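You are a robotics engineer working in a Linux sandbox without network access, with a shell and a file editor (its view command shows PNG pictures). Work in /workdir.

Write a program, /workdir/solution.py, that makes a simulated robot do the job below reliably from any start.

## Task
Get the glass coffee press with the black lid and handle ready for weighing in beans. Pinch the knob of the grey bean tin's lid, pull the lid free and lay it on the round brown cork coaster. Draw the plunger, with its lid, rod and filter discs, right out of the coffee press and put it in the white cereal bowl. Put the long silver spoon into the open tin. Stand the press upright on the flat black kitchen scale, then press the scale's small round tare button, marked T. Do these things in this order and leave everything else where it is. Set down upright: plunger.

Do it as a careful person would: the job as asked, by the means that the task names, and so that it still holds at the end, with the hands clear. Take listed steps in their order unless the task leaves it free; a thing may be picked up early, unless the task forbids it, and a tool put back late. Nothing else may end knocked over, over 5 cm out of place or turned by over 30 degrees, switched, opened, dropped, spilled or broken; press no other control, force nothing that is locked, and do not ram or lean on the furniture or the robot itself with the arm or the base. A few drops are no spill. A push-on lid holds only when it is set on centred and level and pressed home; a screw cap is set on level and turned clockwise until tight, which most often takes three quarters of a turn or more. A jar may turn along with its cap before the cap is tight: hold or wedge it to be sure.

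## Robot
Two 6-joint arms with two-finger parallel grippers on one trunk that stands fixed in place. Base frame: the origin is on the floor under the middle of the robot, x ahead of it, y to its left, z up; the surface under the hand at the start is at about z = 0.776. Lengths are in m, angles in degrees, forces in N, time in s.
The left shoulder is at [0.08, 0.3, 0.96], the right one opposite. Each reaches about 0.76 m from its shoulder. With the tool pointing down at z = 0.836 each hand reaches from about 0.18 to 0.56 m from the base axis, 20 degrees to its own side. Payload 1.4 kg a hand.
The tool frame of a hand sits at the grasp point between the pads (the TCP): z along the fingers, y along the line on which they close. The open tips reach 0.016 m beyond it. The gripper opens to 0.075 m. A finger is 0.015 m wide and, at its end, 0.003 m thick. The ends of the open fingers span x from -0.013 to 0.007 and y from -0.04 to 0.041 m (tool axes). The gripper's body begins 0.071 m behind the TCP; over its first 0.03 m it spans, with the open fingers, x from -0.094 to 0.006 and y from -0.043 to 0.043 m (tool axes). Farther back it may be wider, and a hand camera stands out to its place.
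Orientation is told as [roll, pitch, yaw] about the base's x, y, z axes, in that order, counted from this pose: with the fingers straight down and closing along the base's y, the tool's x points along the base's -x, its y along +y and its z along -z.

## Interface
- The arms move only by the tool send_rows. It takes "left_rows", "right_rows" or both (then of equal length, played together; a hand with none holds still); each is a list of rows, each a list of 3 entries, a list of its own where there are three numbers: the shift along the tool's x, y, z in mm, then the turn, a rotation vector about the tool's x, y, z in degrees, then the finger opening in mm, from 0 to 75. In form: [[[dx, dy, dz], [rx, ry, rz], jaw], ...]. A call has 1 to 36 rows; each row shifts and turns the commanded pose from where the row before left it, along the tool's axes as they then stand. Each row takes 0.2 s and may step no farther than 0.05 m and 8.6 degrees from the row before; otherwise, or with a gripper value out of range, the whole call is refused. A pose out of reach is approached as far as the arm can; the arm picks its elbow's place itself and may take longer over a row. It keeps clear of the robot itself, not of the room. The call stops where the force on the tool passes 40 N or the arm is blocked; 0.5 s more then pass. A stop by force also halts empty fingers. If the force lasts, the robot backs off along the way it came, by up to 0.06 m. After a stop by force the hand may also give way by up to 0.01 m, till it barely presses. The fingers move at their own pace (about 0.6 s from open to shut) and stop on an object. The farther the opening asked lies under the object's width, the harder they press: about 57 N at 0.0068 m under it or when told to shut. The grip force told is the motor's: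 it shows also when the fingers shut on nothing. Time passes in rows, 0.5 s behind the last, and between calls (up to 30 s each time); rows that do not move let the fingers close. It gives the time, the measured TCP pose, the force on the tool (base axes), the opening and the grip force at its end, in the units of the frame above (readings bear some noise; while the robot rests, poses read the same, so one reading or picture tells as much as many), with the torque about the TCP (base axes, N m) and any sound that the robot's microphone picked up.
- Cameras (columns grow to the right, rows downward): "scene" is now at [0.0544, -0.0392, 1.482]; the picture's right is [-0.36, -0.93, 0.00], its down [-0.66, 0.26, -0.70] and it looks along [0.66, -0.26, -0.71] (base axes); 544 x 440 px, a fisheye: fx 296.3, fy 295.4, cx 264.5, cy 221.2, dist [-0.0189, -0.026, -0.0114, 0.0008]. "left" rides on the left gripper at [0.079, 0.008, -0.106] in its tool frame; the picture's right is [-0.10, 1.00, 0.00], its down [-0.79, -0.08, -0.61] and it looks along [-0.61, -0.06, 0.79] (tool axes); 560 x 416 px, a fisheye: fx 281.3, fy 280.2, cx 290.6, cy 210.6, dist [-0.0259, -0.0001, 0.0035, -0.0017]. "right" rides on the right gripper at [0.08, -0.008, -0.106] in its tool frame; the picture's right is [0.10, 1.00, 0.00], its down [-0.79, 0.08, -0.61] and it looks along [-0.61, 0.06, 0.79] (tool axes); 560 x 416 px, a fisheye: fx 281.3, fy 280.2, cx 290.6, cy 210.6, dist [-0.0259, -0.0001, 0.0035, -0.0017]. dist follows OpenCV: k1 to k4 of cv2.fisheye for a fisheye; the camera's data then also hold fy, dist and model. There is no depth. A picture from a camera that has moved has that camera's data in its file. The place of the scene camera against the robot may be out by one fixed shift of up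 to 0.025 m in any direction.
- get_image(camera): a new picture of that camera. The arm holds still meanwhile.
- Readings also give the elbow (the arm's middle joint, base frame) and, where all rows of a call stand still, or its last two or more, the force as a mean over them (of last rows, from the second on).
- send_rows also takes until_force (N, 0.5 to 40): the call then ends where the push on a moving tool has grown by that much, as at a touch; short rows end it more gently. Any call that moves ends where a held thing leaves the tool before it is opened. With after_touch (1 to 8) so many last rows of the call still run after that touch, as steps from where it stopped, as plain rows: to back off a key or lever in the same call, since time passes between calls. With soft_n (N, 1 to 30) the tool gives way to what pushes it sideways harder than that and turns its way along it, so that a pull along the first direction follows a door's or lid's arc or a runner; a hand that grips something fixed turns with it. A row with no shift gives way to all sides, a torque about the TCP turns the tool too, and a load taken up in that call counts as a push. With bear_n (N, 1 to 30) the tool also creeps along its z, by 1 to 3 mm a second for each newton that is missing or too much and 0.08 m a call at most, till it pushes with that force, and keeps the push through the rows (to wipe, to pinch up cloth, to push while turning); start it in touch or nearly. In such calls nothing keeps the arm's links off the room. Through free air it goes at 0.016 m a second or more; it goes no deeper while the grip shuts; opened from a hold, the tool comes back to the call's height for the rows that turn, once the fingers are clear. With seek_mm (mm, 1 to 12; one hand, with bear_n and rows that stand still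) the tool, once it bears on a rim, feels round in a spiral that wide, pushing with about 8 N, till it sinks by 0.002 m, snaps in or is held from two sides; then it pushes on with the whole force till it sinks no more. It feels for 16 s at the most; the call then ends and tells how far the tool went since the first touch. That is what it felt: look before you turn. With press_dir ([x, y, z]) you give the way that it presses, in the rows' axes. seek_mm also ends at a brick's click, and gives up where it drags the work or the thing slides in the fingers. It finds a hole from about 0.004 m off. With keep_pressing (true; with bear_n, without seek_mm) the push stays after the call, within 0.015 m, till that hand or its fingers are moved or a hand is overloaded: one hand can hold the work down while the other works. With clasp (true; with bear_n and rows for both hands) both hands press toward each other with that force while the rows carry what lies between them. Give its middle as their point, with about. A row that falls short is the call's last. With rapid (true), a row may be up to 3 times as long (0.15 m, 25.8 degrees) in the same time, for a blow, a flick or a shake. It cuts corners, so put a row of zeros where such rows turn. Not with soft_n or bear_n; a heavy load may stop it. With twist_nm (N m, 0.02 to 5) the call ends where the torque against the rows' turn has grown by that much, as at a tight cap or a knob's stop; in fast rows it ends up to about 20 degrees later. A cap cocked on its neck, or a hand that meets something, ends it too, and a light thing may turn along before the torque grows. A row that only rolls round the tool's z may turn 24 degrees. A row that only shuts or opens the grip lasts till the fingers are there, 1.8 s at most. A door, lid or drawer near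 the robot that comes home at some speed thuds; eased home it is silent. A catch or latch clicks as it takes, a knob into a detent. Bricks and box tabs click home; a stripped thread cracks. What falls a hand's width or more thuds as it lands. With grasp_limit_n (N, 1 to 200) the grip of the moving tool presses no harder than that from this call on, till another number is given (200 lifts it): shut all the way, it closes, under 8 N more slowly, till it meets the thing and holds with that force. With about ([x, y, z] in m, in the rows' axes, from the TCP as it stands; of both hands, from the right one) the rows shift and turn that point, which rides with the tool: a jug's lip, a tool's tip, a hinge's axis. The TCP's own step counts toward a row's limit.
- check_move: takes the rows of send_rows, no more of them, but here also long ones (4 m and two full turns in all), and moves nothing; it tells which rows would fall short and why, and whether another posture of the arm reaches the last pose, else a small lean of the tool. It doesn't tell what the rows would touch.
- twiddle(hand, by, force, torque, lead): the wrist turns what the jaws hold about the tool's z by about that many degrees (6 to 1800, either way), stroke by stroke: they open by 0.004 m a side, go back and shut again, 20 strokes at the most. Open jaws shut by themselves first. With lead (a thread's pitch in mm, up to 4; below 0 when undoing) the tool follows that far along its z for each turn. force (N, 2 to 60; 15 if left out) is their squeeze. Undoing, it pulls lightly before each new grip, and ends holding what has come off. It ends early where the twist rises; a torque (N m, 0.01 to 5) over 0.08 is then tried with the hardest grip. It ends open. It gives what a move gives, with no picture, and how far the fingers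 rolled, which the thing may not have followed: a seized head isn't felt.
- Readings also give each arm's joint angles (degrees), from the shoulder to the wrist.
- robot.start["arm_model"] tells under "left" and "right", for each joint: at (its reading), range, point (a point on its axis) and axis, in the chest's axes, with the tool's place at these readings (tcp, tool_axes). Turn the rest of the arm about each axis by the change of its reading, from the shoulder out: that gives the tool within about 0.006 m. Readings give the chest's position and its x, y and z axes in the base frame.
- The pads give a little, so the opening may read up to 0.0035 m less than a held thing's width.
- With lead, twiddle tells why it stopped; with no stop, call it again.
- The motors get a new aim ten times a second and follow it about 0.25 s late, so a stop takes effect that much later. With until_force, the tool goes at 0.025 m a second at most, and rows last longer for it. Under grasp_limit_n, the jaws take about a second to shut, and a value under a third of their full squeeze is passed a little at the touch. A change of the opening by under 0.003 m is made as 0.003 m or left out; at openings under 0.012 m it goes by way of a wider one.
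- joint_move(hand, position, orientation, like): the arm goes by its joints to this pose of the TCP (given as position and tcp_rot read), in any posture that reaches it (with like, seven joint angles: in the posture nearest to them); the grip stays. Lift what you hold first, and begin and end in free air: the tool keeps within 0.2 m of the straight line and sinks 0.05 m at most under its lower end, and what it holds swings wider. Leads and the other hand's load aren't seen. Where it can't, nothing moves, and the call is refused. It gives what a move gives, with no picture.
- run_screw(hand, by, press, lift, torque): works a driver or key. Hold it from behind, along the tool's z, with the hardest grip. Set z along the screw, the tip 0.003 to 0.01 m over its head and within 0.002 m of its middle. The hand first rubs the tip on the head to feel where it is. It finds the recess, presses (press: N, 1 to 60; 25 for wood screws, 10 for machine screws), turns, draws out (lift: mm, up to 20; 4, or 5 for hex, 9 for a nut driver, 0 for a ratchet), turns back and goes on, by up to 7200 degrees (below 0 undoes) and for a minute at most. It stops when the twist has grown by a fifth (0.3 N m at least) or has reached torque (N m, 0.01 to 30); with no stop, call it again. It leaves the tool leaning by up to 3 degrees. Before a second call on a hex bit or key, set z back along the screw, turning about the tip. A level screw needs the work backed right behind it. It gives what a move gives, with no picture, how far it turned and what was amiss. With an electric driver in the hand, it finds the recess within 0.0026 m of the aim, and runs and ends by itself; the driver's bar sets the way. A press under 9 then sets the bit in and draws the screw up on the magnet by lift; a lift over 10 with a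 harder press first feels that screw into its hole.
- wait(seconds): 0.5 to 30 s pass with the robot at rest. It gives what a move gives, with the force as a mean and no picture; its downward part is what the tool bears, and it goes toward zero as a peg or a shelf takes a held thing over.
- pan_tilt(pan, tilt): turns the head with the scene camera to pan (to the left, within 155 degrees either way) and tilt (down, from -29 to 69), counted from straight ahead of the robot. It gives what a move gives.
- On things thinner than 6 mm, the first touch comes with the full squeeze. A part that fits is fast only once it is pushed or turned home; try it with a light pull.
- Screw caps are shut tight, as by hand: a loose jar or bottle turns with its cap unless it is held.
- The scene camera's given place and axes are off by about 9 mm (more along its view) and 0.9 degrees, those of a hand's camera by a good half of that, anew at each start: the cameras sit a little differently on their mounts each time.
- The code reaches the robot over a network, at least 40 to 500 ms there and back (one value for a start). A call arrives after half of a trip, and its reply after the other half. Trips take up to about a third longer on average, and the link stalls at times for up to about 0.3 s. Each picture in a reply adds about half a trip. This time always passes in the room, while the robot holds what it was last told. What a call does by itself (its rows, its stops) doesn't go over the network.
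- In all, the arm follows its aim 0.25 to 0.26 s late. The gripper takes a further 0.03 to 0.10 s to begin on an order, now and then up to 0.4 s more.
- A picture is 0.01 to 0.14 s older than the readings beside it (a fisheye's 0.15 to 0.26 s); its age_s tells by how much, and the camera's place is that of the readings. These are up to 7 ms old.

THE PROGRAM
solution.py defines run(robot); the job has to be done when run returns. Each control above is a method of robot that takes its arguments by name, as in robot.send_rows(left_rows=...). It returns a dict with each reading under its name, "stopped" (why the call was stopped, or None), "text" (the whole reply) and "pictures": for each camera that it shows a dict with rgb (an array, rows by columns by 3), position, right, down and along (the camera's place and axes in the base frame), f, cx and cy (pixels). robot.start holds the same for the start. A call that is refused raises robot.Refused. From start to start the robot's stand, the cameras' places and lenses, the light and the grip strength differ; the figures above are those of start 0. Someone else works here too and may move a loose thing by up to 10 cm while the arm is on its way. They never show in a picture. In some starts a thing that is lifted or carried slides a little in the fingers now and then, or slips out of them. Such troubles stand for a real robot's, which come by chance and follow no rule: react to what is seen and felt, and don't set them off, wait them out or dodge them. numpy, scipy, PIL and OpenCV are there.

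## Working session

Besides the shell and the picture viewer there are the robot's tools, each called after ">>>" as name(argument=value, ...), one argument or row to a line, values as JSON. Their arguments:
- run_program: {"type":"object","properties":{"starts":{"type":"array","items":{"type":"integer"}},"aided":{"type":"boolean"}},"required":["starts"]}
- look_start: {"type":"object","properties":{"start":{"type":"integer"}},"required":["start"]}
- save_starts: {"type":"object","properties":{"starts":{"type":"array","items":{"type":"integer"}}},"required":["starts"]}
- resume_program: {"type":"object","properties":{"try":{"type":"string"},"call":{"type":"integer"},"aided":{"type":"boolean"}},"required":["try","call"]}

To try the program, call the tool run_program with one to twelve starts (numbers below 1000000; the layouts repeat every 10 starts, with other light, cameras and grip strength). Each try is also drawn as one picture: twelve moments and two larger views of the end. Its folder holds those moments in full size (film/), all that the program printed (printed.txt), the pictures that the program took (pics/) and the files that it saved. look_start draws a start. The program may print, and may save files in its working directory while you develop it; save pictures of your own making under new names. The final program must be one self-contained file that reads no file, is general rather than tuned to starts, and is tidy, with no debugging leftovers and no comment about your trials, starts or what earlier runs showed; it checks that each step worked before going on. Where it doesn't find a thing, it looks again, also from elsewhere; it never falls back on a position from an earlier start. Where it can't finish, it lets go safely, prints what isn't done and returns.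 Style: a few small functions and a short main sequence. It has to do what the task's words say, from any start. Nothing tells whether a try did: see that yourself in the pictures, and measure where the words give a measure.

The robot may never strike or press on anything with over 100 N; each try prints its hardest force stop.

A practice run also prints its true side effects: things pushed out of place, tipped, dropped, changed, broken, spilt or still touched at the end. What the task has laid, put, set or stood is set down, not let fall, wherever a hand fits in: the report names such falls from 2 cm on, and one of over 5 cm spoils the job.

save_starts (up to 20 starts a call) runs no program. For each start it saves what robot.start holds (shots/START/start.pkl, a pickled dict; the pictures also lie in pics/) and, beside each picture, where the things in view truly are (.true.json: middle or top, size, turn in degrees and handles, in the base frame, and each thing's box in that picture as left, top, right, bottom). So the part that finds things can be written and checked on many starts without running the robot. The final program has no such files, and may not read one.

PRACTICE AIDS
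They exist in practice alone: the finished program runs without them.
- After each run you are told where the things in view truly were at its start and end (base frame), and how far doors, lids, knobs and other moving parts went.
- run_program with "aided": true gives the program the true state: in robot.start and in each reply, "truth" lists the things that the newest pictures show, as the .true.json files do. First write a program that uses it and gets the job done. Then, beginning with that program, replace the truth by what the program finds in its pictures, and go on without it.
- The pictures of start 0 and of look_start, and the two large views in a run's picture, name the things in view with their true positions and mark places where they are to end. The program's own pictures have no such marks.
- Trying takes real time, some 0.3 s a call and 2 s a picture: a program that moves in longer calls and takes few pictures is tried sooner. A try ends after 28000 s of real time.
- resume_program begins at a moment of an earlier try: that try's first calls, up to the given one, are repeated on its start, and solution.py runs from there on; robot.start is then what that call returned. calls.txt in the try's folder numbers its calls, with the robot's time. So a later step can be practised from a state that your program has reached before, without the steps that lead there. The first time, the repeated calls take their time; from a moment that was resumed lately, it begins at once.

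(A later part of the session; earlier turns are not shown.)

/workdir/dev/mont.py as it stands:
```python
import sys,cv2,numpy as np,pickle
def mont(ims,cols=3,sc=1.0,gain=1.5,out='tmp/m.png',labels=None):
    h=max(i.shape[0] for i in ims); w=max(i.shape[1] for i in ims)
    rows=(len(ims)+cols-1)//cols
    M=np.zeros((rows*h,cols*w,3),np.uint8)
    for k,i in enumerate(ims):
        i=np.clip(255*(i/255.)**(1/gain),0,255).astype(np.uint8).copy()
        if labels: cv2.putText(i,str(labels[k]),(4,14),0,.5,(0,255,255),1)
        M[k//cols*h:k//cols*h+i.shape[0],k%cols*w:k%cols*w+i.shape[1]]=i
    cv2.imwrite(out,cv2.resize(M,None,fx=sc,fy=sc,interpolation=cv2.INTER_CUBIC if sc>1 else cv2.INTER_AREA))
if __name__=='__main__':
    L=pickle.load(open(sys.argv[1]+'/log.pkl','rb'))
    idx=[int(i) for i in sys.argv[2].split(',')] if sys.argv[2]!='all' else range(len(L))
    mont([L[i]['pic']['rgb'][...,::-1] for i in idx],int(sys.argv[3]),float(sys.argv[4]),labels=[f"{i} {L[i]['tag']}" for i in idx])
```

```bash
cd /workdir && ls src && cat src/p6_job.py
```

```text
p1_geometry.py
p2_vision.py
p3_search.py
p4_plan.py
p5_rig.py
p6_job.py


# ---------------------------------------------------------------- the chores

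HEADINGS = range(0, 360, 15)


def all_round(seat, step=10):
    return [spin(2, np.radians(turn)) @ seat for turn in range(0, 360, step)]


def spoon_grip(along, pitch, lean):
    """Across the raised part of the handle, with the fingertips just off the counter."""
    grip = shift(*spoon_handle(along)[0]) @ spin(0, np.radians(lean)) @ pointing(180, pitch) @ shift(0.001)
    lowest = min(apply(grip, points)[:, 2].min() for points, _ in gripper(0.009)[:4])
    return shift(y=0.01 * grip[1, 2]) @ backed(grip, (lowest - 0.001) / grip[2, 2])


def pinched_spoon(seat, width):
    """The pads centre the spoon's handle and roll it till they lie on its edges or, at a small width, on its faces."""
    handle = shift(*spoon_handle(-0.02)[0]) @ spin(1, -0.16)
    held = seat @ handle
    axis = held[:3, 2 if width < 0.004 else 1]
    turn = unit(np.cross(axis, [0, axis[1], 0])) * np.arccos(min(abs(axis[1]), 1))
    return shift(held[0, 3], 0, 0.008) @ from_twist([0, 0, 0, *turn]) @ shift(*-held[:3, 3]) @ seat


def leaning_spoon(roll):
    """The spoon's pose in the tin, with its bowl down."""
    return shift(0.026, 0, 0.012) @ spin(1, np.radians(59)) @ spin(0, np.radians(roll)) @ shift(-0.094, 0, -0.008)


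def press_seat(short, turn):
    """A (cost, pose) of the press on the scale: best in the pan's middle, with its handle away from the button."""
    return short * 60 + (abs(turn + 60) < 45), shift(y=-short) @ PLACES["press"][1] @ spin(2, np.radians(turn))


def touching(point, *orientation):
    return shift(*point) @ pointing(*orientation) @ shift(*-FINGERTIP)


LID = Chore("lid", "coaster",
            grips=[(abs(tilt - 25) / 60, pointing(heading, tilt) @ shift(0.0015, 0, -0.007))
                   for heading in HEADINGS for tilt in range(5, 70, 10)],
            seats=[(0, seat) for seat in all_round(PLACES["lid"][1])],
            opening=50, widths=(0.015, 0.026), rise=0.045, hover=0.03, weight=0.7, leeway=0.02)
PLUNGER = Chore("plunger", "bowl",
                grips=[(abs(tilt - 55) / 60 + 200 * short, pointing(heading, tilt) @ shift(0.004, 0, -short))
                       for heading in HEADINGS for tilt in range(35, 110, 10) for short in (0, 0.009)],
                seats=[(0, seat) for seat in all_round(PLACES["plunger"][1])],
                opening=60, widths=(0.023, 0.035), rise=0.178, hover=0.075, weight=1.3, leeway=0.035)
SPOON = Chore("spoon", "tin",
              grips=[(cost * (1 + (pitch / 40) ** 2 + (lean / 30) ** 2), spoon_grip(along, pitch, lean))
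                     for cost, along in ((1, -0.02), (1.5, -0.035))
                     for pitch in range(-20, 41, 10) for lean in range(-55, 56, 5)],
              seats=[(abs(roll) / 100, seat)
                     for roll in range(-90, 91, 30) for seat in all_round(leaning_spoon(roll), 15)],
              opening=32, widths=(0.0004, 0.016), rise=0.035, hover=0.11, weight=0.3, leeway=0.03, slant=0.25)
BY_HANDLE = [(cost, shift(0.097, 0, height) @ pointing(heading, tilt) @ shift(z=0.002))
             for heading in (-90, 90) for cost, tilt, height in ((0, 74, 0.092), (0.3, 80, 0.098))]
BY_RIM = [(5 + tilt / 60, grip) for heading in (-90, 90) for tilt in (10, 25, 40, 55)
          for grip in all_round(shift(0.046, 0, 0.168) @ pointing(heading, tilt), 15)[3:-2]]
PRESS = Chore("press", "scale",
              grips=BY_HANDLE + BY_RIM,
              seats=[press_seat(short, turn) for short in (0, 0.01, 0.02) for turn in range(-180, 180, 10)],
              opening=44, widths=(0.001, 0.022), rise=0.045, hover=0.025, weight=4.1, leeway=0.02)
TAPS = [(abs(tilt - 30) / 60, [touching(BUTTON, heading, tilt)]) for heading in HEADINGS for tilt in range(15, 56, 5)]
SWEEPS = [((tilt + abs(skew)) / 60, [touching([along, side * y, 0.004], side * 90 + skew, tilt - steeper, roll)
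                                     for y, steeper in ((0.014, 0), (-0.046, 10))])
          for along in (-0.075, -0.045) for side in (-1, 1) for roll in (-90, 90)
          for skew in range(-45, 46, 15) for tilt in range(25, 66, 5)]


# ---------------------------------------------------------------- finding and checking

SOLIDS = ("press", "scale", "tin", "coaster", "bowl", "lid", "plunger")


def survey(rig, wanted):
    """Makes sure where these things are, with the head and the arms elsewhere if need be. Gives the last view."""
    world, in_place = rig.world, {}
    for glance in np.repeat([0, 30, -30, 70, -70], len(PARKINGS)):
        rig.park()
        x, y, _ = sum((world.pose(name)[:3, 3] for name in world.things), np.array([0.01, 0, 0]))
        rig.call("pan_tilt", pan=float(np.clip(np.degrees(np.arctan2(y, x)) + glance, -150, 150)), tilt=52)
        loose = [name for name in SOLIDS if world.holder.get(name) not in SIDE]
        view, verdicts = rig.look("scene", loose)
        in_place.update(verdicts)
        for name in loose:
            if not in_place.get(name, name in world.holder) and locate(world, view, name):
                in_place.update(dict.fromkeys([name, *world.riders(name)], True))
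        lost = [name for name in SOLIDS if not world.known(name) or (name in wanted and not in_place.get(name, True))]
        if not lost:
            return view
        rig.parkings.append(rig.parkings.pop(0))
    for name in set(lost) & set(NESTS):
        world.forget(NESTS[name][0])
    raise Trouble("can't find the " + " or the ".join(lost))


def find_spoon(rig):
    """The spoon hardly shows from afar, so the hands' cameras sweep the counter for it. Gives what it is on or in."""
    world, tin = rig.world, rig.world.pose("tin")[:3, 3]
    hands, sightings = sorted(SIDE, key=lambda hand: np.linalg.norm(tin - shoulder(hand))), []
    for turns, hand in itertools.product([(-56, -42, -28, -14), (-84, -70, 0, 14)], hands):
        rig.jaw[hand], in_tin = 15, False
        for turn in turns:
            rig.assume(hand, np.r_[np.radians(np.clip(turn - SIDE[hand] * bearing(hand, tin), -140, 45)), PEERING])
            view, in_place = rig.look(hand, ["tin"])
            sightings.append(sight_spoon(world, view))
            in_tin = in_tin or (in_place.get("tin") and spoon_in_tin(world, view))
        rig.park()
        score, pose = max(sightings, key=first)
        if score > 0.6:
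            break
        if in_tin:
            return "tin"
    if not note_spoon(world, score, pose):
        raise Trouble("can't find the spoon")
    return "counter"


def confirm(rig, cameras, name):
    """Looks at a thing again, and breaks the step off if it isn't where it was."""
    world, verdicts = rig.world, []
    for camera in cameras:
        view, in_place = rig.look(camera, [name])
        verdicts += in_place.values()
        if name == "spoon":
            verdicts.append(note_spoon(world, *SpoonSearch(world, view).sideways(world.pose(name))))
    if verdicts and not any(verdicts):
        raise Trouble(f"the {name} isn't where it was")


def is_done(rig, view, chore):
    world = rig.world
    if chore is SPOON:
        return world.holder.get("spoon") != "counter" and (spoon_in_tin(world, view) or find_spoon(rig) == "tin")
    seat = world.seat(chore.thing)
    return (world.holder[chore.thing] == chore.place and tilt_of(seat) < 10
            and min(gap(seat, goal)[0] for _, goal in chore.seats) < chore.leeway)


# ---------------------------------------------------------------- handling

AWKWARD = 7.5  # cost of a grip at the edge of the arm's reach
GENTLE = 6  # N; under this squeeze the fingers close slowly
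GIVE = 0.004  # how much closer than planned the hand may come to things once it has had a good look
DEPTH_OFFSET = 0.004  # along the fingers, from the held plunger's fitted outline to its axis


def close_in(rig, hand, name, grip):
    """Nears a tool pose on a thing, looking at the thing on the way."""
    world = rig.world
    stand = world.holder[name] if name in NESTS and world.holder[name] == NESTS[name][0] else name
    space = Space(world, hand, rig.jaw[hand])
    far = [distance for distance in (0.13, 0.1, 0.075) if space.cost([backed(world.pose(name) @ grip, distance)]) < 3]
    for distance in (*far[:1], STANDOFF):
        rig.reach(hand, backed(world.pose(name) @ grip, distance))
        world.loosen(stand, sliding(stand, 2))
        confirm(rig, [hand], stand)
    if Space(world, hand, 0, [name, world.holder[name]]).cost([world.pose(name) @ grip], GIVE) == np.inf:
        raise Trouble(f"this grip doesn't reach the {name}")


def touch(rig, hand, name, pose):
    """Lowers the shut fingers to a tool pose on a thing."""
    rig.jaw[hand] = 0
    close_in(rig, hand, name, pose)
    tool = rig.world.pose(name) @ pose
    rig.move(hand, shift(z=0.01) @ tool)
    rig.settle(hand, shift(z=0.01) @ tool)
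    rig.move(hand, shift(z=-0.003) @ tool)


def lift_off(rig, hand):
    rig.bear(hand, 0.0)
    rig.move(hand, shift(z=0.012) @ backed(rig.world.pose(hand)))


def draw_near(rig, missed):
    """Sweeps the spoon's handle toward the robot if it lies awkwardly for a grip, and tells whether it did."""
    cost, hand, stroke = best_stroke(rig.world, "spoon", SWEEPS)
    if cost == np.inf or best_grip(rig.world, SPOON, missed)[0] < AWKWARD:
        return False
    touch(rig, hand, "spoon", stroke[0])
    with suppress(Trouble):
        rig.bear(hand, -2.0, FINGERTIP)
        rig.move(hand, rig.world.pose("spoon") @ stroke[1])
    rig.world.forget("spoon")
    lift_off(rig, hand)
    return True


def let_go(rig, hand, chore):
    """Takes the strain off the arm, opens the fingers little by little and backs away, never downward."""
    if chore.thing == "spoon" and rig.world.holder.get("spoon") == "counter":
        rig.world.forget("spoon")
    rig.load[hand] = 0.0, np.zeros(3)
    rig.nudge(hand, rig.world.joints[hand] - rig.aim[hand])
    width = max(1000 * rig.readings[hand + "_width"], 12)
    for stage in (width + 0.5, width + 4, max(chore.opening, width + 4)):
        rig.set_jaw(hand, min(stage, 75))
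    tool = rig.world.pose(hand)
    rig.move(hand, shift(z=2 * STANDOFF * max(tool[2, 2], 0)) @ backed(tool))


def scoop(rig, hand):
    """Rests the fingertips on the counter; of slanting fingers the lower one slides in under the spoon's handle."""
    spoon = rig.world.pose("spoon")
    rig.bear(hand, -2.5, FINGERTIP)
    for _ in range(3):
        tool = inverse(spoon) @ rig.world.pose(hand)
        aside = apply(inverse(tool), spoon_handle(-0.02))[0, 1] + 0.02 * tool[2, 1]
        if abs(aside) > 0.003:
            rig.steer(hand, shift(*aside / tool[1, 1] * spoon[:3, 1]))
    rig.steer(hand, shift(z=-0.016 * abs(tool[2, 1])))


def bed_in(rig, hand):
    """Circles with the held thing, so that it slides down into the hollow that it is pressed on."""
    aim, turns = links(hand, rig.aim[hand])[-1], np.linspace(0, 6 * np.pi, 25)[1:]
    offsets = 0.009 * np.sin(turns / 6) * [np.cos(turns), np.sin(turns)]
    rig.play(hand, [solve_joints(hand, shift(x, y) @ aim) for x, y in offsets.T], rest=1)


def stand_plumb(rig, hand):
    """The plunger swivels in the bowl and stands only if it is plumb, so its top is swung over the bowl's middle."""
    world = rig.world
    rig.bear(hand, -2.5)
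    for _ in range(5):
        bed_in(rig, hand)
        world.loosen("plunger", spread(1, 3))
        rig.look(hand, [])
        top = apply(world.pose("plunger"), 0.07 * UP) + DEPTH_OFFSET * world.pose(hand)[:3, 2]
        pivot = apply(world.pose("bowl"), 0.065 * UP)
        turn = np.cross(unit(top - pivot), UP)
        if np.linalg.norm(turn) < np.radians(1):
            return
        rig.steer(hand, shift(*pivot) @ from_twist([0, 0, 0, *np.clip(turn, -0.06, 0.06)]) @ shift(*-pivot))


def check_hold(rig, chore):
    """Breaks the step off if the thing has slipped out of the fingers."""
    hand = rig.world.holder.get(chore.thing)
    if hand in SIDE and rig.set_jaw(hand, 0) < 0.7 * chore.widths[0]:
        rig.world.forget(chore.thing)
        let_go(rig, hand, chore)
        raise Trouble(f"the {chore.thing} slipped")


def pick_up(rig, chore, missed):
    world, name = rig.world, chore.thing
    hand, grip, turn = plan(world, chore, missed)
    rig.jaw[hand] = chore.opening
    close_in(rig, hand, name, grip)
    tool, width = world.pose(name) @ grip, 0.0
    with suppress(Trouble):
        rig.move(hand, tool)
        if chore is SPOON:
            scoop(rig, hand)
        else:
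            rig.settle(hand, tool)
        rig.set_jaw(hand, 0, GENTLE)
        width = rig.set_jaw(hand, 0)
    if not chore.widths[0] < width < chore.widths[1]:
        missed.append((hand, grip))
        let_go(rig, hand, chore)
        raise Trouble(f"the fingers missed the {name}")
    raised, seat = shift(z=chore.rise) @ world.pose(hand), inverse(world.pose(hand)) @ world.pose(name)
    rig.origin = world.holder[name], world.seat(name) @ spin(2, turn), inverse(seat)
    world.put(name, hand, pinched_spoon(seat, width) if chore is SPOON else seat, HELD)
    rig.refuge[hand] = world.joints_for(hand, raised)
    rig.bear(hand, chore.weight, world.seat(name)[:3, 3])
    rig.move(hand, raised)
    check_hold(rig, chore)
    rig.look(hand, [])
    if gap(inverse(world.base[name]), inverse(world.seat(name)))[0] > 0.012:
        put_back(rig, chore)
        raise Trouble(f"the {name} slid too far in the fingers to be carried")


def carry(rig, hand, pose):
    """Takes a load to a tool pose. A spoon that rolls from its edges onto its faces on the way swings down, too."""
    width = rig.readings[hand + "_width"]
    rig.reach(hand, pose)
    if "spoon" in rig.world.riders(hand) and rig.readings[hand + "_width"] < width - 0.003:
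        rig.world.put("spoon", hand, spin(1, -0.42) @ rig.world.seat("spoon"), HELD)


def set_down(rig, chore):
    """Lowers the held thing onto its place and lets go; false if that is out of reach or the way is blocked."""
    world, name = rig.world, chore.thing
    hand, held = world.holder[name], world.seat(name)
    cost, seat = best_seat(Space(world, hand, 0, [name]), chore, inverse(held), GIVE)
    if cost == np.inf:
        return False

    def above(height):
        return chore.lifted(world.pose(chore.place) @ seat, height) @ inverse(world.seat(name))

    carry(rig, hand, above(chore.hover))
    world.loosen(name, HELD)
    confirm(rig, [hand, "scene"], chore.place)
    if gap(held, world.seat(name))[1] > 8:
        return set_down(rig, chore)  # it has swung in the fingers
    rig.move(hand, above(chore.hover))
    rig.move(hand, above(0.012))
    if world.pose(hand)[2, 3] > above(0.035)[2, 3]:
        rig.move(hand, above(chore.hover))
        return False
    rig.settle(hand, above(0.012))
    rig.move(hand, above(-0.003))
    if chore.place == "bowl":
        stand_plumb(rig, hand)
    rig.bear(hand, 0.0)
    world.put(name, chore.place, seat, spread([4, 4, 1], [1, 1, 3]))
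    let_go(rig, hand, chore)
    rig.look(hand, [name])
    return True


def put_back(rig, chore):
    """Sets the held thing down as it stood before or, failing that, with the hand as it was then."""
    place, seat, grip = rig.origin
    seats = [(0, seat), (5, seat @ grip @ rig.world.seat(chore.thing))]
    set_down(rig, replace(chore, place=place, seats=seats, hover=chore.rise))


# ---------------------------------------------------------------- the job

def transfer(rig, chore, missed):
    """One go at moving a thing to its place; true once it is seen there."""
    check_hold(rig, chore)
    view = survey(rig, [chore.thing, chore.place])
    if rig.world.holder.get(chore.thing) not in SIDE:
        if is_done(rig, view, chore):
            return True
        if chore is SPOON and draw_near(rig, missed):
            return False
        pick_up(rig, chore, missed)
    if not set_down(rig, chore):
        put_back(rig, chore)
    return False


def tare(rig, chore, missed):
    """One go at the tare button, with a push that grows till it clicks; true once the scale shows zero."""
    survey(rig, ["scale"])
    cost, hand, (tap,) = best_stroke(rig.world, "scale", TAPS)
    if cost == np.inf:
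        raise Trouble("the tare button is out of reach")
    touch(rig, hand, "scale", tap)
    heard = rig.readings.get("heard", "")
    for force in (7, 14, 26):
        rig.bear(hand, -force, FINGERTIP)
        if "click" in heard + rig.readings.get("heard", ""):
            break
    lift_off(rig, hand)
    return shows_zero(rig.world, rig.look(hand, ["scale"])[0])


def persist(rig, step, chore):
    """Repeats a step till it is seen to have worked; tells what went wrong if it never does."""
    missed = []
    for _ in range(10):
        try:
            if step(rig, chore, missed):
                return None
            reason = "the result doesn't look right"
        except (Trouble, ValueError, cv2.error) as trouble:
            reason = str(trouble)
    return reason


def get_ready(rig):
    for name, (holder, seat) in NESTS.items():
        rig.world.put(name, holder, seat, SEATED)
    for hand in SIDE:
        with suppress(Trouble):
            rig.move(hand, shift(z=0.15) @ rig.world.pose(hand) @ spin(1, -0.2), BRISK)


def stand_clear(rig, chore):
    """Puts back what is still held, and parks the arms."""
    for _ in range(3):
        with suppress(Trouble):
            if chore and rig.world.holder.get(chore.thing) in SIDE:
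                put_back(rig, chore)
            rig.park()


STEPS = [
    ("laying the tin's lid on the coaster", transfer, LID),
    ("standing the plunger in the bowl", transfer, PLUNGER),
    ("putting the spoon in the tin", transfer, SPOON),
    ("standing the press on the scale", transfer, PRESS),
    ("taring the scale", tare, None),
]


def run(robot):
    rig = Rig(robot)
    get_ready(rig)
    for done, (_, step, chore) in enumerate(STEPS):
        reason = persist(rig, step, chore)
        if reason:
            print(f"Not done ({reason}):", "; ".join(words for words, _, _ in STEPS[done:]))
            break
    stand_clear(rig, chore)
```

```bash
cd /workdir && cat src/p4_plan.py src/p5_rig.py
```

```text
# ---------------------------------------------------------------- planning

STANDOFF = 0.045
DETOURS = [(0, 0.045), (0.04, 0), (0.06, 0.02), (0.08, 0), (0.12, 0.02), (0.14, 0), (0.22, 0)]  # up and back
DECK = [[0.06, y, 0.1, 0, 0.88] for y in np.linspace(-0.33, 0.33, 13)]
ARM_BASES = [[*shoulder(hand)[:2], 0.065, 0, 1.0] for hand in SIDE]


def cylinder(points):
    """The upright cylinder (x, y, radius, bottom, top) around some points."""
    low, high = points.min(0), points.max(0)
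    middle = (low + high)[:2] / 2
    return [*middle, np.linalg.norm(points[:, :2] - middle, axis=1).max(), low[2], high[2]]


class Space:
    """Where one arm can go with what it holds, past the robot, the counter and all things but the spared ones."""

    def __init__(self, world, hand, opening, spared=()):
        self.world, self.hand = world, hand
        self.offsets, self.drift = world.mean[world.slots[hand + " joints"]], world.drift(hand, world.mean)
        cylinders = [[0, 0, 9, 0, world.counter], *DECK, *ARM_BASES]
        carried = [(a + b) / 2 for points, _ in gripper(opening / 1000)[:4]
                   for a, b in itertools.combinations_with_replacement(points, 2)]
        for name in set(world.things) - set(spared):
            if world.holder[name] == hand:
                carried += [apply(world.seat(name), points[::4]) for points, _ in SHAPES[name]]
            else:
                cylinders += [cylinder(apply(world.pose(name), points)) for points, _ in SHAPES[name]]
        self.cylinders, self.points = np.array(cylinders), np.vstack(carried)

    def clearances(self, q):
        """How far the arm and its load are from each obstacle."""
        points = np.pad(apply(links(self.hand, q + self.offsets)[-1], self.points), ((0, 0), (0, 1)))
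        balls = np.vstack([arm_balls(self.hand, q + self.offsets)[3:] + [0, 0, 0, 0.006], points])
        centres = balls[:, None, :3] + self.drift
        beside = np.linalg.norm(centres[..., :2] - self.cylinders[:, :2], axis=2) - self.cylinders[:, 2]
        beyond = np.maximum(self.cylinders[:, 3] - centres[..., 2], centres[..., 2] - self.cylinders[:, 4])
        distances = np.where(np.minimum(beside, beyond) > 0, np.hypot(beside, beyond), np.maximum(beside, beyond))
        return (distances - balls[:, 3:]).min(0)

    def cost(self, poses, give=0.0):
        """How awkward the worst of these tool poses is; infinite if one can't be taken, but for some give (m)."""
        worst = 0.0
        for pose in poses:
            q = solve_joints(self.hand, shift(*-self.drift) @ pose) - self.offsets
            room = np.minimum(q - JOINT_MIN, JOINT_MAX - q).min()
            if room < -8 * give or (clearance := self.clearances(q).min()) < -give:
                return np.inf
            twisted = 0.6 * np.cos(q[4]) ** 2 + 0.1 * q[5] ** 2
            worst = max(worst, 3 * np.exp(-room / 0.15) + np.exp(-clearance / 0.01) + twisted)
        return worst

    def route(self, start, goal):
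        """A short joint path that gives all obstacles a wide berth, by way of raised postures if need be."""
        def detours(q):
            pose = links(self.hand, q)[-1]
            raised = [shift(z=up) @ backed(pose, back) for up, back in DETOURS]
            leaning = [q - np.radians([0, angle, 0, 0, 0, 0]) for angle in (8, 16, 30)]
            return [q, *np.clip([solve_joints(self.hand, pose) for pose in raised] + leaning, JOINT_MIN, JOINT_MAX)]

        at_ends, least, best = np.minimum(self.clearances(start), self.clearances(goal)), np.inf, None
        berth = 0.01 if self.world.riders(self.hand) else 0.03  # a load is carried low
        paths = [[start, a, b, goal] for a in detours(start) for b in detours(goal)]
        for length, path in sorted(zip(np.linalg.norm(np.diff(paths, axis=1), axis=2).sum(1), paths), key=first):
            if length < least - 0.1:
                legs = [np.linspace(a, b, int(abs(b - a).max() / 0.05) + 2) for a, b in zip(path, path[1:])]
                room = np.min([self.clearances(q) for q in np.vstack(legs)], 0)
                tight = max(min(0.008, at_ends.min() - 0.002) - room.min(), 0)
                cost = length + 6 * (np.exp(-room / berth) - np.exp(-at_ends / berth)).max() + 1000 * tight
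                if cost < least and tight < 0.008:
                    least, best = cost, path[1:]
        if best is None:
            raise Trouble(f"there is no free way for the {self.hand} arm")
        return best


@dataclass
class Chore:
    """Moving one thing to its place."""
    thing: str
    place: str
    grips: list      # (cost, the tool's pose on the thing)
    seats: list      # (cost, the thing's pose on its place)
    opening: int     # mm, before and after the grip
    widths: tuple    # least and most opening (m) of a good grip
    rise: float      # lift that frees the thing
    hover: float     # height from which it is lowered
    weight: float    # N
    leeway: float    # how far from a seat it may end
    slant: float = 0.0  # how much it advances along its x as it is lowered

    def lifted(self, pose, height):
        """The thing's pose at some height on its way down to this one."""
        return shift(*-height * self.slant * pose[:2, 0], height) @ pose


def backed(pose, distance=STANDOFF):
    return pose @ shift(z=-distance)


def best_seat(space, chore, grip, give=0.0):
    """The easiest way to set the thing down with this grip: (cost, seat)."""
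    place, options = space.world.pose(chore.place), []
    for cost, seat in chore.seats:
        tool, hovering = place @ seat @ grip, chore.lifted(place @ seat, chore.hover) @ grip
        options.append((cost + space.cost([tool, hovering, backed(tool)], give), seat))
    return min(options, key=first)


def best_grip(world, chore, missed):
    """The (cost, hand, grip) that suits both picking up and setting down, unlike the grips that have missed."""
    options, best, thing = [], (np.inf, None, None), world.pose(chore.thing)
    for hand in SIDE:
        here = Space(world, hand, 1000 * chore.widths[0], [chore.thing, world.holder[chore.thing]])
        there = Space(world, hand, 1000 * chore.widths[0], [chore.thing])
        for cost, grip in chore.grips:
            cost += sum(0.5 for other, old in missed if other == hand and gap(old, grip)[1] < 15)
            cost += here.cost([thing @ grip, backed(thing @ grip), shift(z=chore.rise) @ thing @ grip])
            options.append((cost, there, grip))
    for cost, there, grip in sorted(options, key=first):
        if cost < best[0] - 0.3:
            best = min(best, (cost + best_seat(there, chore, grip)[0], there.hand, grip), key=first)
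    return best


def best_stroke(world, name, strokes):
    """The easiest (cost, hand, stroke) for shut fingers; a stroke is a row of tool poses on a thing."""
    thing, spaces = world.pose(name), [Space(world, hand, 0, [name]) for hand in SIDE]
    return min(((cost + space.cost([*thing @ stroke, *backed(thing @ stroke)]), space.hand, stroke)
                for space in spaces for cost, stroke in strokes), key=first)


def plan(world, chore, missed):
    """A hand, a grip and the turn on the spot that the thing needs before it can go to its place."""
    name, holder = chore.thing, world.holder[chore.thing]
    for turn in np.radians([0, 45, -45, 90, -90]):
        seat = world.seat(name) @ spin(2, turn)
        cost, hand, grip = best_grip(world.supposing(name, holder, seat, SEATED), chore, missed)
        if cost < np.inf and turn:
            cost, hand, grip = best_grip(world, replace(chore, place=holder, seats=[(0, seat)]), missed)
        if cost < np.inf:
            return hand, grip, turn
    raise Trouble(f"no arm reaches both the {name} and the {chore.place}")


# ---------------------------------------------------------------- moving and looking

STIFFNESS = np.array([80, 80, 80, 10.5, 10.5, 10.5])  # N m for each radian that a joint gives way
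FRICTION = np.radians([0.22, 0.6, 0.45, 0.55, 0.35, 0.35])  # how far a joint trails its aim
SLOW, STEADY, BRISK = 0.007, 0.018, 0.035  # m a row
PARKINGS = np.radians([[-50, -14, 98, 66, 90, 0], [10, -45, 100, 85, 90, 0], [-110, -14, 98, 66, 90, 0]])
PEERING = np.radians([45, 35, 80, 55, 100])  # all joints but the first, with the hand's camera looking straight down


class Rig:
    """Drives the robot in true poses, making up for its soft joints."""

    def __init__(self, robot):
        self.robot, self.readings, self.world = robot, robot.start, World(robot.start)
        self.aim = dict(self.world.joints)
        self.jaw = dict.fromkeys(SIDE, 75)
        self.load = dict.fromkeys(SIDE, (0.0, np.zeros(3)))
        self.parkings, self.refuge, self.origin = list(PARKINGS), dict(self.aim), None

    def call(self, control, **arguments):
        try:
            self.readings = getattr(self.robot, control)(**arguments)
        except self.robot.Refused as refusal:
            raise Trouble(f"{control} was refused: {refusal}") from refusal
        self.world.joints = {hand: solve_joints(hand, read_pose(self.readings, hand)) for hand in SIDE}

    def sag(self, hand, q):
        """What has to be added to the joints' aims for them to bear the hand's load."""
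        weight, point = self.load[hand]
        heights = np.array([apply(links(hand, q + step)[-1], point)[2] for step in 1e-5 * np.eye(7, 6)])
        return weight * (heights[:6] - heights[6]) / 1e-5 / STIFFNESS

    def play(self, hand, aims, rest=0, **options):
        """Sends one row for each of these joint aims, and then some rows that stand still."""
        aims = [self.aim[hand], *np.clip(aims, JOINT_MIN - np.radians([0, 0, 5, 0, 0, 0]), JOINT_MAX)]
        poses = [links(hand, q)[-1] for q in aims + aims[-1:] * rest]
        twists = [to_twist(inverse(a) @ b) for a, b in zip(poses, poses[1:])]
        rows = [[(1000 * twist[:3]).tolist(), np.degrees(twist[3:]).tolist(), self.jaw[hand]] for twist in twists]
        for done in range(0, len(rows), 36):
            self.call("send_rows", **{hand + "_rows": rows[done:done + 36]}, **options)
            stop = self.readings["stopped"] or next((key for key in self.readings if "out of reach" in key), None)
            if stop:
                self.aim[hand] = self.world.joints[hand] + self.sag(hand, self.world.joints[hand])
                raise Trouble(stop)
        self.aim[hand] = aims[-1]

    def follow(self, hand, path, pace):
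        """Goes along a joint path, with the aims ahead of it by the friction and the sag."""
        q, aims = self.world.joints[hand], []
        lead = np.clip(self.aim[hand] - self.sag(hand, q) - q, -2.5 * FRICTION, 2.5 * FRICTION)
        for goal in path:
            marks = [links(hand, mark)[-1] for mark in np.linspace(q, goal, 9)]
            count = 8 * np.max([np.divide(gap(a, b), (pace, 6.0)) for a, b in zip(marks, marks[1:])])
            for step in np.diff(np.linspace(q, goal, int(np.ceil(count - 0.01)) + 1), axis=0):
                q, lead = q + step, lead + np.clip(FRICTION * np.sign(step) - lead, -2 * abs(step), 2 * abs(step))
                aims.append(q + lead + self.sag(hand, q))
        if aims:
            self.play(hand, [(self.aim[hand] + aims[0]) / 2, *aims], rest=1)

    def nudge(self, hand, change):
        count = int(abs(change).max() / 0.025) + 2
        self.play(hand, np.linspace(self.aim[hand], self.aim[hand] + change, count)[1:], rest=1)

    def steer(self, hand, motion):
        """Moves the tool's aim, and so keeps up its push on what it touches; a stretched arm stops short."""
        change = solve_joints(hand, motion @ links(hand, self.aim[hand])[-1]) - self.aim[hand]
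        self.nudge(hand, change / max(abs(change).max() / 0.09, 1))

    def move(self, hand, pose, pace=SLOW):
        """Moves the tool in a straight line."""
        path = [self.world.joints_for(hand, mark) for mark in line(self.world.pose(hand), pose, 0.9 * pace)]
        self.follow(hand, path, pace)

    def settle(self, hand, pose):
        """Corrects what is left of the way to a pose in free air."""
        for _ in range(3):
            if gap(self.world.pose(hand), pose)[0] > 0.003:
                self.nudge(hand, np.clip(self.world.joints_for(hand, pose) - self.world.joints[hand], -0.03, 0.03))

    def bear(self, hand, weight, point=None):
        """Takes up a weight (N; below zero it presses down) at a point of the tool's frame."""
        q = self.world.joints[hand]
        before = self.sag(hand, q)
        self.load[hand] = weight, self.load[hand][1] if point is None else point
        self.nudge(hand, self.sag(hand, q) - before)

    def set_jaw(self, hand, opening, squeeze=200):
        self.jaw[hand] = opening
        self.play(hand, [self.aim[hand]], rest=3, grasp_limit_n=squeeze)
        return self.readings[hand + "_width"]

    def travel(self, hand, goal):
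        route = Space(self.world, hand, self.jaw[hand]).route(self.world.joints[hand], goal)
        self.follow(hand, route, STEADY if self.world.riders(hand) else BRISK)

    def swing(self, hand, posture):
        """Folds an empty arm up, high over the counter, and only then turns it to a folded posture."""
        if abs(self.world.joints[hand] - posture).max() > 0.05:
            self.travel(hand, np.r_[self.world.joints[hand][0], posture[1:]])
            pose = links(hand, posture)[-1]
            angles = Rotation.from_matrix((pose @ inverse(pointing(0, 0)))[:3, :3]).as_euler("xyz", degrees=True)
            self.call("joint_move", hand=hand, position=pose[:3, 3].tolist(), orientation=angles.tolist(),
                      like=np.insert(np.degrees(posture), 2, 0).tolist())
            self.aim[hand] = posture

    def assume(self, hand, posture):
        """Takes an arm to a posture by any free way."""
        if not self.world.riders(hand) and abs(posture[0] - self.world.joints[hand][0]) > 0.4:
            self.swing(hand, np.r_[posture[0], PARKINGS[0][1:]])
        self.travel(hand, posture)

    def reach(self, hand, pose):
        self.assume(hand, np.clip(self.world.joints_for(hand, pose), JOINT_MIN, JOINT_MAX))

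    def park(self):
        """Clears the scene camera's view; a hand that holds something goes back over where it took it."""
        for hand in SIDE:
            if self.world.riders(hand):
                self.travel(hand, self.refuge[hand])
            else:
                self.swing(hand, self.parkings[0])

    def picture(self, camera):
        return View(camera, self.robot.get_image(camera=camera)["pictures"][camera], self.readings)

    def look(self, camera, wanted):
        """Refines all that a camera shows. Gives the view, and for each wanted thing in it whether it is in place."""
        world, view = self.world, self.picture(camera)
        if camera in SIDE:
            world.age(camera)
            if self.jaw[camera]:
                world.observe(view, [camera])
        shown = world.in_view(view)
        seen = world.observe(view, shown)
        for name in (*wanted, *world.riders(camera)):
            if name in shown and name not in seen:
                if world.holder[name] == camera:
                    world.allow_slip(name)
                else:
                    world.loosen(name, sliding(name, 8) if world.holder[name] == "counter" else DROPPED)
                seen = seen + world.observe(view, [name])
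        return view, {name: name in seen for name in wanted if name in shown}
```

```bash
cd /workdir && ls runs | tail -12; ls runs/053_start409; sed -n 110,160p runs/053_start409/calls.txt | cut -c1-200
```

```text
052_start1085
052_start1091
053_start400
053_start401
053_start402
053_start403
053_start404
053_start405
053_start406
053_start407
053_start408
053_start409
calls.txt
film
film.png
pics
printed.txt
solution.py
110 236.4 s get_image
111 240.9 s send_rows
112 241.2 s get_image
113 245.8 s send_rows
114 246.1 s get_image
115 250.8 s send_rows
116 251.1 s get_image
117 259.0 s send_rows
118 260.9 s joint_move
119 262.3 s send_rows
120 263.5 s joint_move
121 268.5 s send_rows
122 268.8 s get_image
123 273.3 s send_rows
124 273.6 s get_image
125 281.2 s send_rows
126 282.9 s joint_move
127 287.9 s send_rows
128 288.2 s get_image
129 292.7 s send_rows
130 293.0 s get_image
131 300.3 s send_rows
132 302.1 s joint_move
133 306.9 s send_rows
134 307.2 s get_image
135 311.8 s send_rows
136 312.0 s get_image
137 319.5 s send_rows
138 321.3 s joint_move
139 326.3 s send_rows
140 326.5 s get_image
141 330.6 s send_rows
142 330.9 s get_image
143 338.6 s send_rows
144 340.7 s joint_move
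145 342.8 s send_rows
146 344.7 s joint_move
147 348.1 s send_rows
148 348.4 s get_image
149 350.5 s send_rows
150 350.8 s get_image
151 353.9 s send_rows
152 355.2 s send_rows
153 356.4 s send_rows
154 359.3 s send_rows
155 360.9 s send_rows
156 362.2 s send_rows
157 364.6 s send_rows
158 366.2 s send_rows
159 366.5 s get_image
160 371.4 s send_rows
```

```bash
cd /workdir && ls runs/053_start409/pics | grep png | tr '\n' ' '; cat dev/mp.py; cat dev/ideal.py | head -70
```

```text
000_left.png 000_right.png 000_scene.png 010_scene.png 015_right.png 018_right.png 027_right.png 030_right.png 031_scene.png 043_right.png 048_scene.png 050_scene.png 055_right.png 057_right.png 067_right.png 070_right.png 071_scene.png 080_right.png 088_right.png 093_scene.png 095_scene.png 097_right.png 100_right.png 102_right.png 105_right.png 112_left.png 115_left.png 119_scene.png 121_right.png 124_right.png 126_right.png 128_right.png 135_left.png 138_left.png 140_left.png 142_left.png 149_right.png 152_right.png 157_right.png 159_right.png 164_left.png 166_left.png 171_left.png 173_left.png 180_right.png 182_right.png 192_right.png 194_right.png 195_scene.png 205_right.png 210_scene.png 212_right.png 214_right.png 216_right.png 218_right.png 223_scene.png 225_right.png 227_right.png 234_right.png 237_right.png 238_scene.png 248_right.png 253_scene.png 255_right.png 257_right.png 264_right.png 267_right.png 268_scene.png 279_right.png 283_scene.png 285_scene.png 289_right.png 291_right.png 297_right.png import sys,glob,cv2
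sys.path.insert(0,'/workdir/dev')
from mont import mont
d=sys.argv[1]; ids=sys.argv[2].split(',')
fs=[glob.glob(f'{d}/pics/{i}_*.png')[0] for i in ids]
mont([cv2.imread(f) for f in fs],int(sys.argv[3]),float(sys.argv[4]),labels=ids)
from lib import *
REL=dict(coaster=(-0.120,-0.085),spoon=(-0.130,0.080),press=(0.22,0.0),bowl=(0.40,0.031),scale=(0.15,0.221),tin=(0,0))
STANDS={'n0':(0.44,0.135,-94),'n1':(0.505,0.067,-95),'f1':(0.584,-0.191,-95),'f4':(0.594,-0.144,-90),'f6':(0.578,-0.165,-91),'f9':(0.57,-0.2,-97),'s7':(0.539,-0.299,-133),'s3':(0.49,0.28,-51),'s2':(0.25,0.6,-4)}
ST=pickle.load(open('shots/0/start.pkl','rb'))
def ideal(stand,stage):
    x,y,yaw=STANDS[stand] if isinstance(stand,str) else stand
    w=World(ST); F=shift(x,y)@spin(2,np.radians(yaw))
    for n,(a,b) in REL.items(): w.put(n,'counter',F@shift(a,b),SEATED)
    for n,(h,s) in NESTS.items(): w.put(n,h,s,SEATED)
    for n in ('lid','plunger')[:stage]: w.put(n,*PLACES[n],SEATED)
    if stage>2: w.put('spoon','tin',leaning_spoon(0),SEATED)
    if stage>3: w.put('press',*PLACES['press'],SEATED)
    return w
if __name__=='__main__':
    for s in (0,27,103):
        st,T=shot(s); t=T['bean tin']; w=ideal((*t['centre'][:2],t['yaw']),0); print(t['centre'],t['yaw'])
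        for n in REL:
            if TRUE[n] in T: print('  ',n,np.round(w.pose(n)[:2,3]-T[TRUE[n]]['centre'][:2],3),end='')
        print()
    for k in STANDS:
        o=[]
        for i,c in enumerate((LID,PLUNGER,SPOON,PRESS)):
            t0=time.time()
            try: h,g,turn=plan(ideal(k,i),c,[]); o.append('%s %s z%s turn %.1f (%.1fs)'%(c.thing,h,np.round(g[:3,2],2),turn,time.time()-t0))
            except Trouble as e: o.append('%s FAIL (%.1fs)'%(c.thing,time.time()-t0))
        print(k,' | '.join(o))
```

```bash
cd /workdir && cat src/p2_vision.py | sed -n 1,200p
```

```text
# ---------------------------------------------------------------- pictures and outlines

def sample(image, pixels):
    return cv2.remap(image, pixels.astype(np.float32), None, cv2.INTER_LINEAR, borderMode=cv2.BORDER_REPLICATE)


def blur(image, width):
    return cv2.GaussianBlur(image, (0, 0), width)


def read_pose(readings, hand):
    pose = shift(*readings[hand + "_position"])
    pose[:3, :3] = Rotation.from_euler("xyz", readings[hand + "_tcp_rot"], degrees=True).as_matrix()
    return pose @ pointing(0, 0)


class View:
    """A fisheye picture with the readings that go with it."""

    def __init__(self, camera, picture, readings):
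        self.camera = camera
        self.focal, self.centre = np.array([picture["f"], picture["fy"]]), np.array([picture["cx"], picture["cy"]])
        self.bend = np.r_[np.array(picture["dist"])[::-1], 1.0]
        self.opening = {hand: readings[hand + "_width"] for hand in SIDE}
        self.mount = shift(*picture["position"])
        axes = np.c_[picture["right"], picture["down"], picture["along"]]
        self.mount[:3, :3] = Rotation.from_matrix(axes).as_matrix()
        if camera in SIDE:
            self.mount = inverse(read_pose(readings, camera)) @ self.mount
        rgb = np.asarray(picture["rgb"], np.float32)
        red, green, blue = np.moveaxis(np.log(blur(rgb, 0.7) + 25), 2, 0)
        self.maps = np.dstack([(red + green + blue) / 3, red - blue, (red + blue) / 2 - green])
        offset = (np.dstack(np.indices(red.shape)[::-1]) - self.centre) / self.focal
        self.lit = cv2.erode((np.linalg.norm(offset, axis=2) < 1.02).astype(np.float32), np.ones((5, 5)), borderValue=0)

    def project(self, points):
        """Pixels of points given in the camera's axes."""
        radius = np.hypot(points[..., 0], points[..., 1]) + 1e-12
        angle = np.arctan2(radius, points[..., 2])
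        bent = angle * np.polyval(self.bend, np.minimum(angle, 1.2) ** 2)
        return points[..., :2] * (bent / radius)[..., None] * self.focal + self.centre

    def paint(self, mask, points):
        """Clears the mask where a convex solid (camera's axes) covers the picture."""
        points = points[points[:, 2] > 0.005]
        if len(points) > 2:
            hull = points[cv2.convexHull((points[:, :2] / points[:, 2:]).astype(np.float32), returnPoints=False)[:, 0]]
            rim = np.linspace(hull, np.roll(hull, -1, 0), 6, endpoint=False, axis=1).reshape(-1, 3)
            cv2.fillPoly(mask, [np.round(self.project(rim)).astype(np.int32)], 0)


def outline(shape, eye, count):
    """Points on a shape's outline as seen from eye, with their outward directions and tones."""
    shape = [part for part in shape if part[1] != UNSEEN]
    ahead = unit(np.mean([points.mean(0) for points, _ in shape], 0) - eye)
    across = unit(np.cross(ahead, np.eye(3)[np.argmin(abs(ahead))]))
    axes = np.c_[across, np.cross(ahead, across)]

    def flat(points):
        return (points - eye) @ axes / np.maximum((points - eye) @ ahead, 1e-3)[:, None]

    def outside(spots, hull):
        corners = flat(hull)
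        sides, offsets = np.roll(corners, -1, 0) - corners, spots[:, None] - corners
        return (sides[:, 0] * offsets[..., 1] - sides[:, 1] * offsets[..., 0]).min(1) < 0

    hulls = [p[cv2.convexHull((flat(p) * 1000).astype(np.float32), returnPoints=False)[:, 0]] for p, _ in shape]
    marks = [np.r_[0, np.cumsum(np.linalg.norm(unit(np.roll(h, -1, 0) - eye) - unit(h - eye), axis=1))] for h in hulls]
    step, found = sum(mark[-1] for mark in marks) / count, []
    for i, (hull, mark) in enumerate(zip(hulls, marks)):
        along = np.arange(step / 2, mark[-1], step)
        k = np.searchsorted(mark, along) - 1
        side = (np.roll(hull, -1, 0) - hull)[k]
        points = hull[k] + side * ((along - mark[k]) / (mark[k + 1] - mark[k]))[:, None]
        outward = unit(np.cross(side, points - eye))
        keep, spots = np.ones(len(points), bool), flat(points + outward * 0.001)
        for j, other in enumerate(hulls):
            if j < i or (j > i and shape[j][1] == shape[i][1]):
                keep &= outside(spots, other)
        found.append((points[keep], outward[keep], np.full(keep.sum(), shape[i][1])))
    return [np.concatenate(column) for column in zip(*found)]


def contrast(step, tone):
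    """How clearly a step (inside less outside) looks like the edge of that tone; 1 is plain to see."""
    if tone == GREY:
        return np.hypot(step[..., 0] / 0.05, step[..., 2] / 0.02)
    return step[..., 1] / 0.06 if tone == BROWN else step[..., 0] / (0.06 if tone == LIGHT else -0.08)


def find_edges(view, clear, points, outward, tones, reach):
    """The likeliest edge within reach (px) across each outline point: pixel, normal, weight and whether in view."""
    pixels = view.project(points)
    normals = unit(view.project(points + outward * 1e-4) - pixels)
    offsets = np.arange(-reach - 1.5, reach + 1.6, 0.5)
    spots = pixels[:, None] + normals[:, None] * offsets[:, None]
    values, usable = sample(view.maps, spots), sample(clear, spots) > 0.99
    steps, strength = values[:, :-4] - values[:, 4:], np.zeros((len(points), len(offsets) - 4))
    for tone in set(tones):
        strength[tones == tone] = np.maximum(contrast(steps[tones == tone], tone), 0)
    before, here, after = strength[:, :-2], strength[:, 1:-1], strength[:, 2:]
    peaks = here * (here >= before) * (here > after) * usable[:, :-6] * usable[:, 6:]
    best = np.arange(len(points)), np.argmax(np.tanh(peaks / 1.5) * np.exp(-(offsets[3:-3] / reach) ** 2), 1)
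    nudge = (after[best] - before[best]) / np.maximum(2 * here[best] - before[best] - after[best], 1e-6)
    offset = offsets[3:-3][best[1]] + 0.25 * np.clip(nudge, -1, 1)
    seen = usable[:, len(offsets) // 2 - 3] & usable[:, len(offsets) // 2 + 3]
    return pixels + normals * offset[:, None], normals, np.tanh(peaks[best]) ** 2 * seen, seen


# ---------------------------------------------------------------- what is known of the robot and the counter

def spread(shifts, turns):
    """Standard deviations of a twist, from mm and degrees."""
    return np.r_[np.broadcast_to(shifts, 3) / 1000, np.radians(np.broadcast_to(turns, 3))]


def arm_balls(hand, q):
    """Balls (x, y, z, radius) that cover an arm with its camera, up to the fingers."""
    upper, fore, pitch, yaw, tool = links(hand, q)
    parts = [(upper, [(0, 0, z) for z in (0, 0.07, 0.14, 0.2, 0.264)], 0.052),
             (fore, [(-0.05, 0, 0.03), (-0.04, 0, 0.09), (-0.025, 0, 0.15), (-0.012, 0, 0.2)], 0.045),
             (pitch, [(0, 0, 0), (-0.065, 0, WRIST), (0, 0, WRIST)], 0.042), (yaw, [(0, 0, 0.04)], 0.036),
             (tool, [(-0.02, 0, -0.1), (-0.068, 0, -0.1)], 0.044),
             (tool, [(0.088, 0, -0.122), (0.05, 0, -0.125)], 0.02)]
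    return np.vstack([np.c_[apply(frame, points), np.full(len(points), radius)] for frame, points, radius in parts])


class World:
    """One Gaussian estimate of the counter's height, the robot's errors and the things' poses."""

    SLACK = spread(2.0, 0.4)

    def __init__(self, readings):
        self.slots, self.mean, self.cov = {}, np.zeros(0), np.zeros((0, 0))
        self.holder, self.base = {}, {}
        self.first = {hand: solve_joints(hand, read_pose(readings, hand)) for hand in SIDE}
        self.joints, self.last_seen = dict(self.first), dict(self.first)
        self.reset("counter", [0.012])
        self.mean[self.slots["counter"]] = 0.775
        self.reset("scene mount", spread([6, 6, 12], 0.7))
        self.reset("scene base", [0.01] * 3)
        for hand in SIDE:
            self.reset(hand + " mount", spread([2.5, 2.5, 6], 0.35))
            self.reset(hand + " base", [0.004] * 3)
            self.reset(hand + " joints", np.radians([0.5, 0.8, 1.5, 3, 2.5, 3.5]))
            self.reset(hand + " slack", self.SLACK)

    def reset(self, name, deviations):
        if name not in self.slots:
            self.slots[name] = np.arange(len(deviations)) + len(self.mean)
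            self.mean, self.cov = np.pad(self.mean, (0, len(deviations))), np.pad(self.cov, (0, len(deviations)))
        self.fade(name, 0.0, np.asarray(deviations))

    def fade(self, name, kept, deviations):
        slot = self.slots[name]
        self.mean[slot] *= kept
        self.cov[slot] *= kept
        self.cov[:, slot] *= kept
        self.loosen(name, deviations * np.sqrt(1 - kept ** 2))

    def loosen(self, name, deviations):
        self.cov[self.slots[name], self.slots[name]] += deviations ** 2

    def allow_slip(self, name):
        """Allows for a held thing having slid and swung between the pads."""
        seat, slot = self.seat(name), self.slots[name]
        self.loosen(name, spread(3.5, 3.5))
        for motion in (shift(x=0.01), spin(1, 0.2)):
            twist = to_twist(inverse(seat) @ motion @ seat)
            self.cov[np.ix_(slot, slot)] += np.outer(twist, twist)

    def put(self, name, holder, seat, deviations):
        """Notes a thing's pose on what carries it: a hand, another thing or the counter."""
        self.holder[name], self.base[name] = holder, seat
        self.reset(name, deviations)

    def supposing(self, *placement):
        trial = copy.deepcopy(self)
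        trial.put(*placement)
        return trial

    def forget(self, name):
        self.holder.pop(name, None)

    def known(self, name):
        return name in (*SIDE, "counter") or (name in self.holder and self.known(self.holder[name]))

    def riders(self, name):
        return [other for other, holder in self.holder.items() if holder == name]

    @property
    def things(self):
        return [name for name in self.holder if self.known(name)]

    @property
    def counter(self):
        return self.mean[self.slots["counter"][0]]
```

>>> save_starts(
  starts=[409],
)

```text
shots/409: start.pkl, pics/000_scene.true.json, pics/000_right.true.json, pics/000_left.true.json
```

```bash
cd /workdir && python3 - <<'E'
import cv2,sys,glob
sys.path.insert(0,'dev')
from mont import mont
d='runs/053_start409'
ids=['093','095','119','195','210','223']
ims=[cv2.imread(glob.glob(f'{d}/pics/{i}_*.png')[0]) for i in ids]
mont(ims,3,1.0,labels=ids)
E
```

```text
(no output)
```

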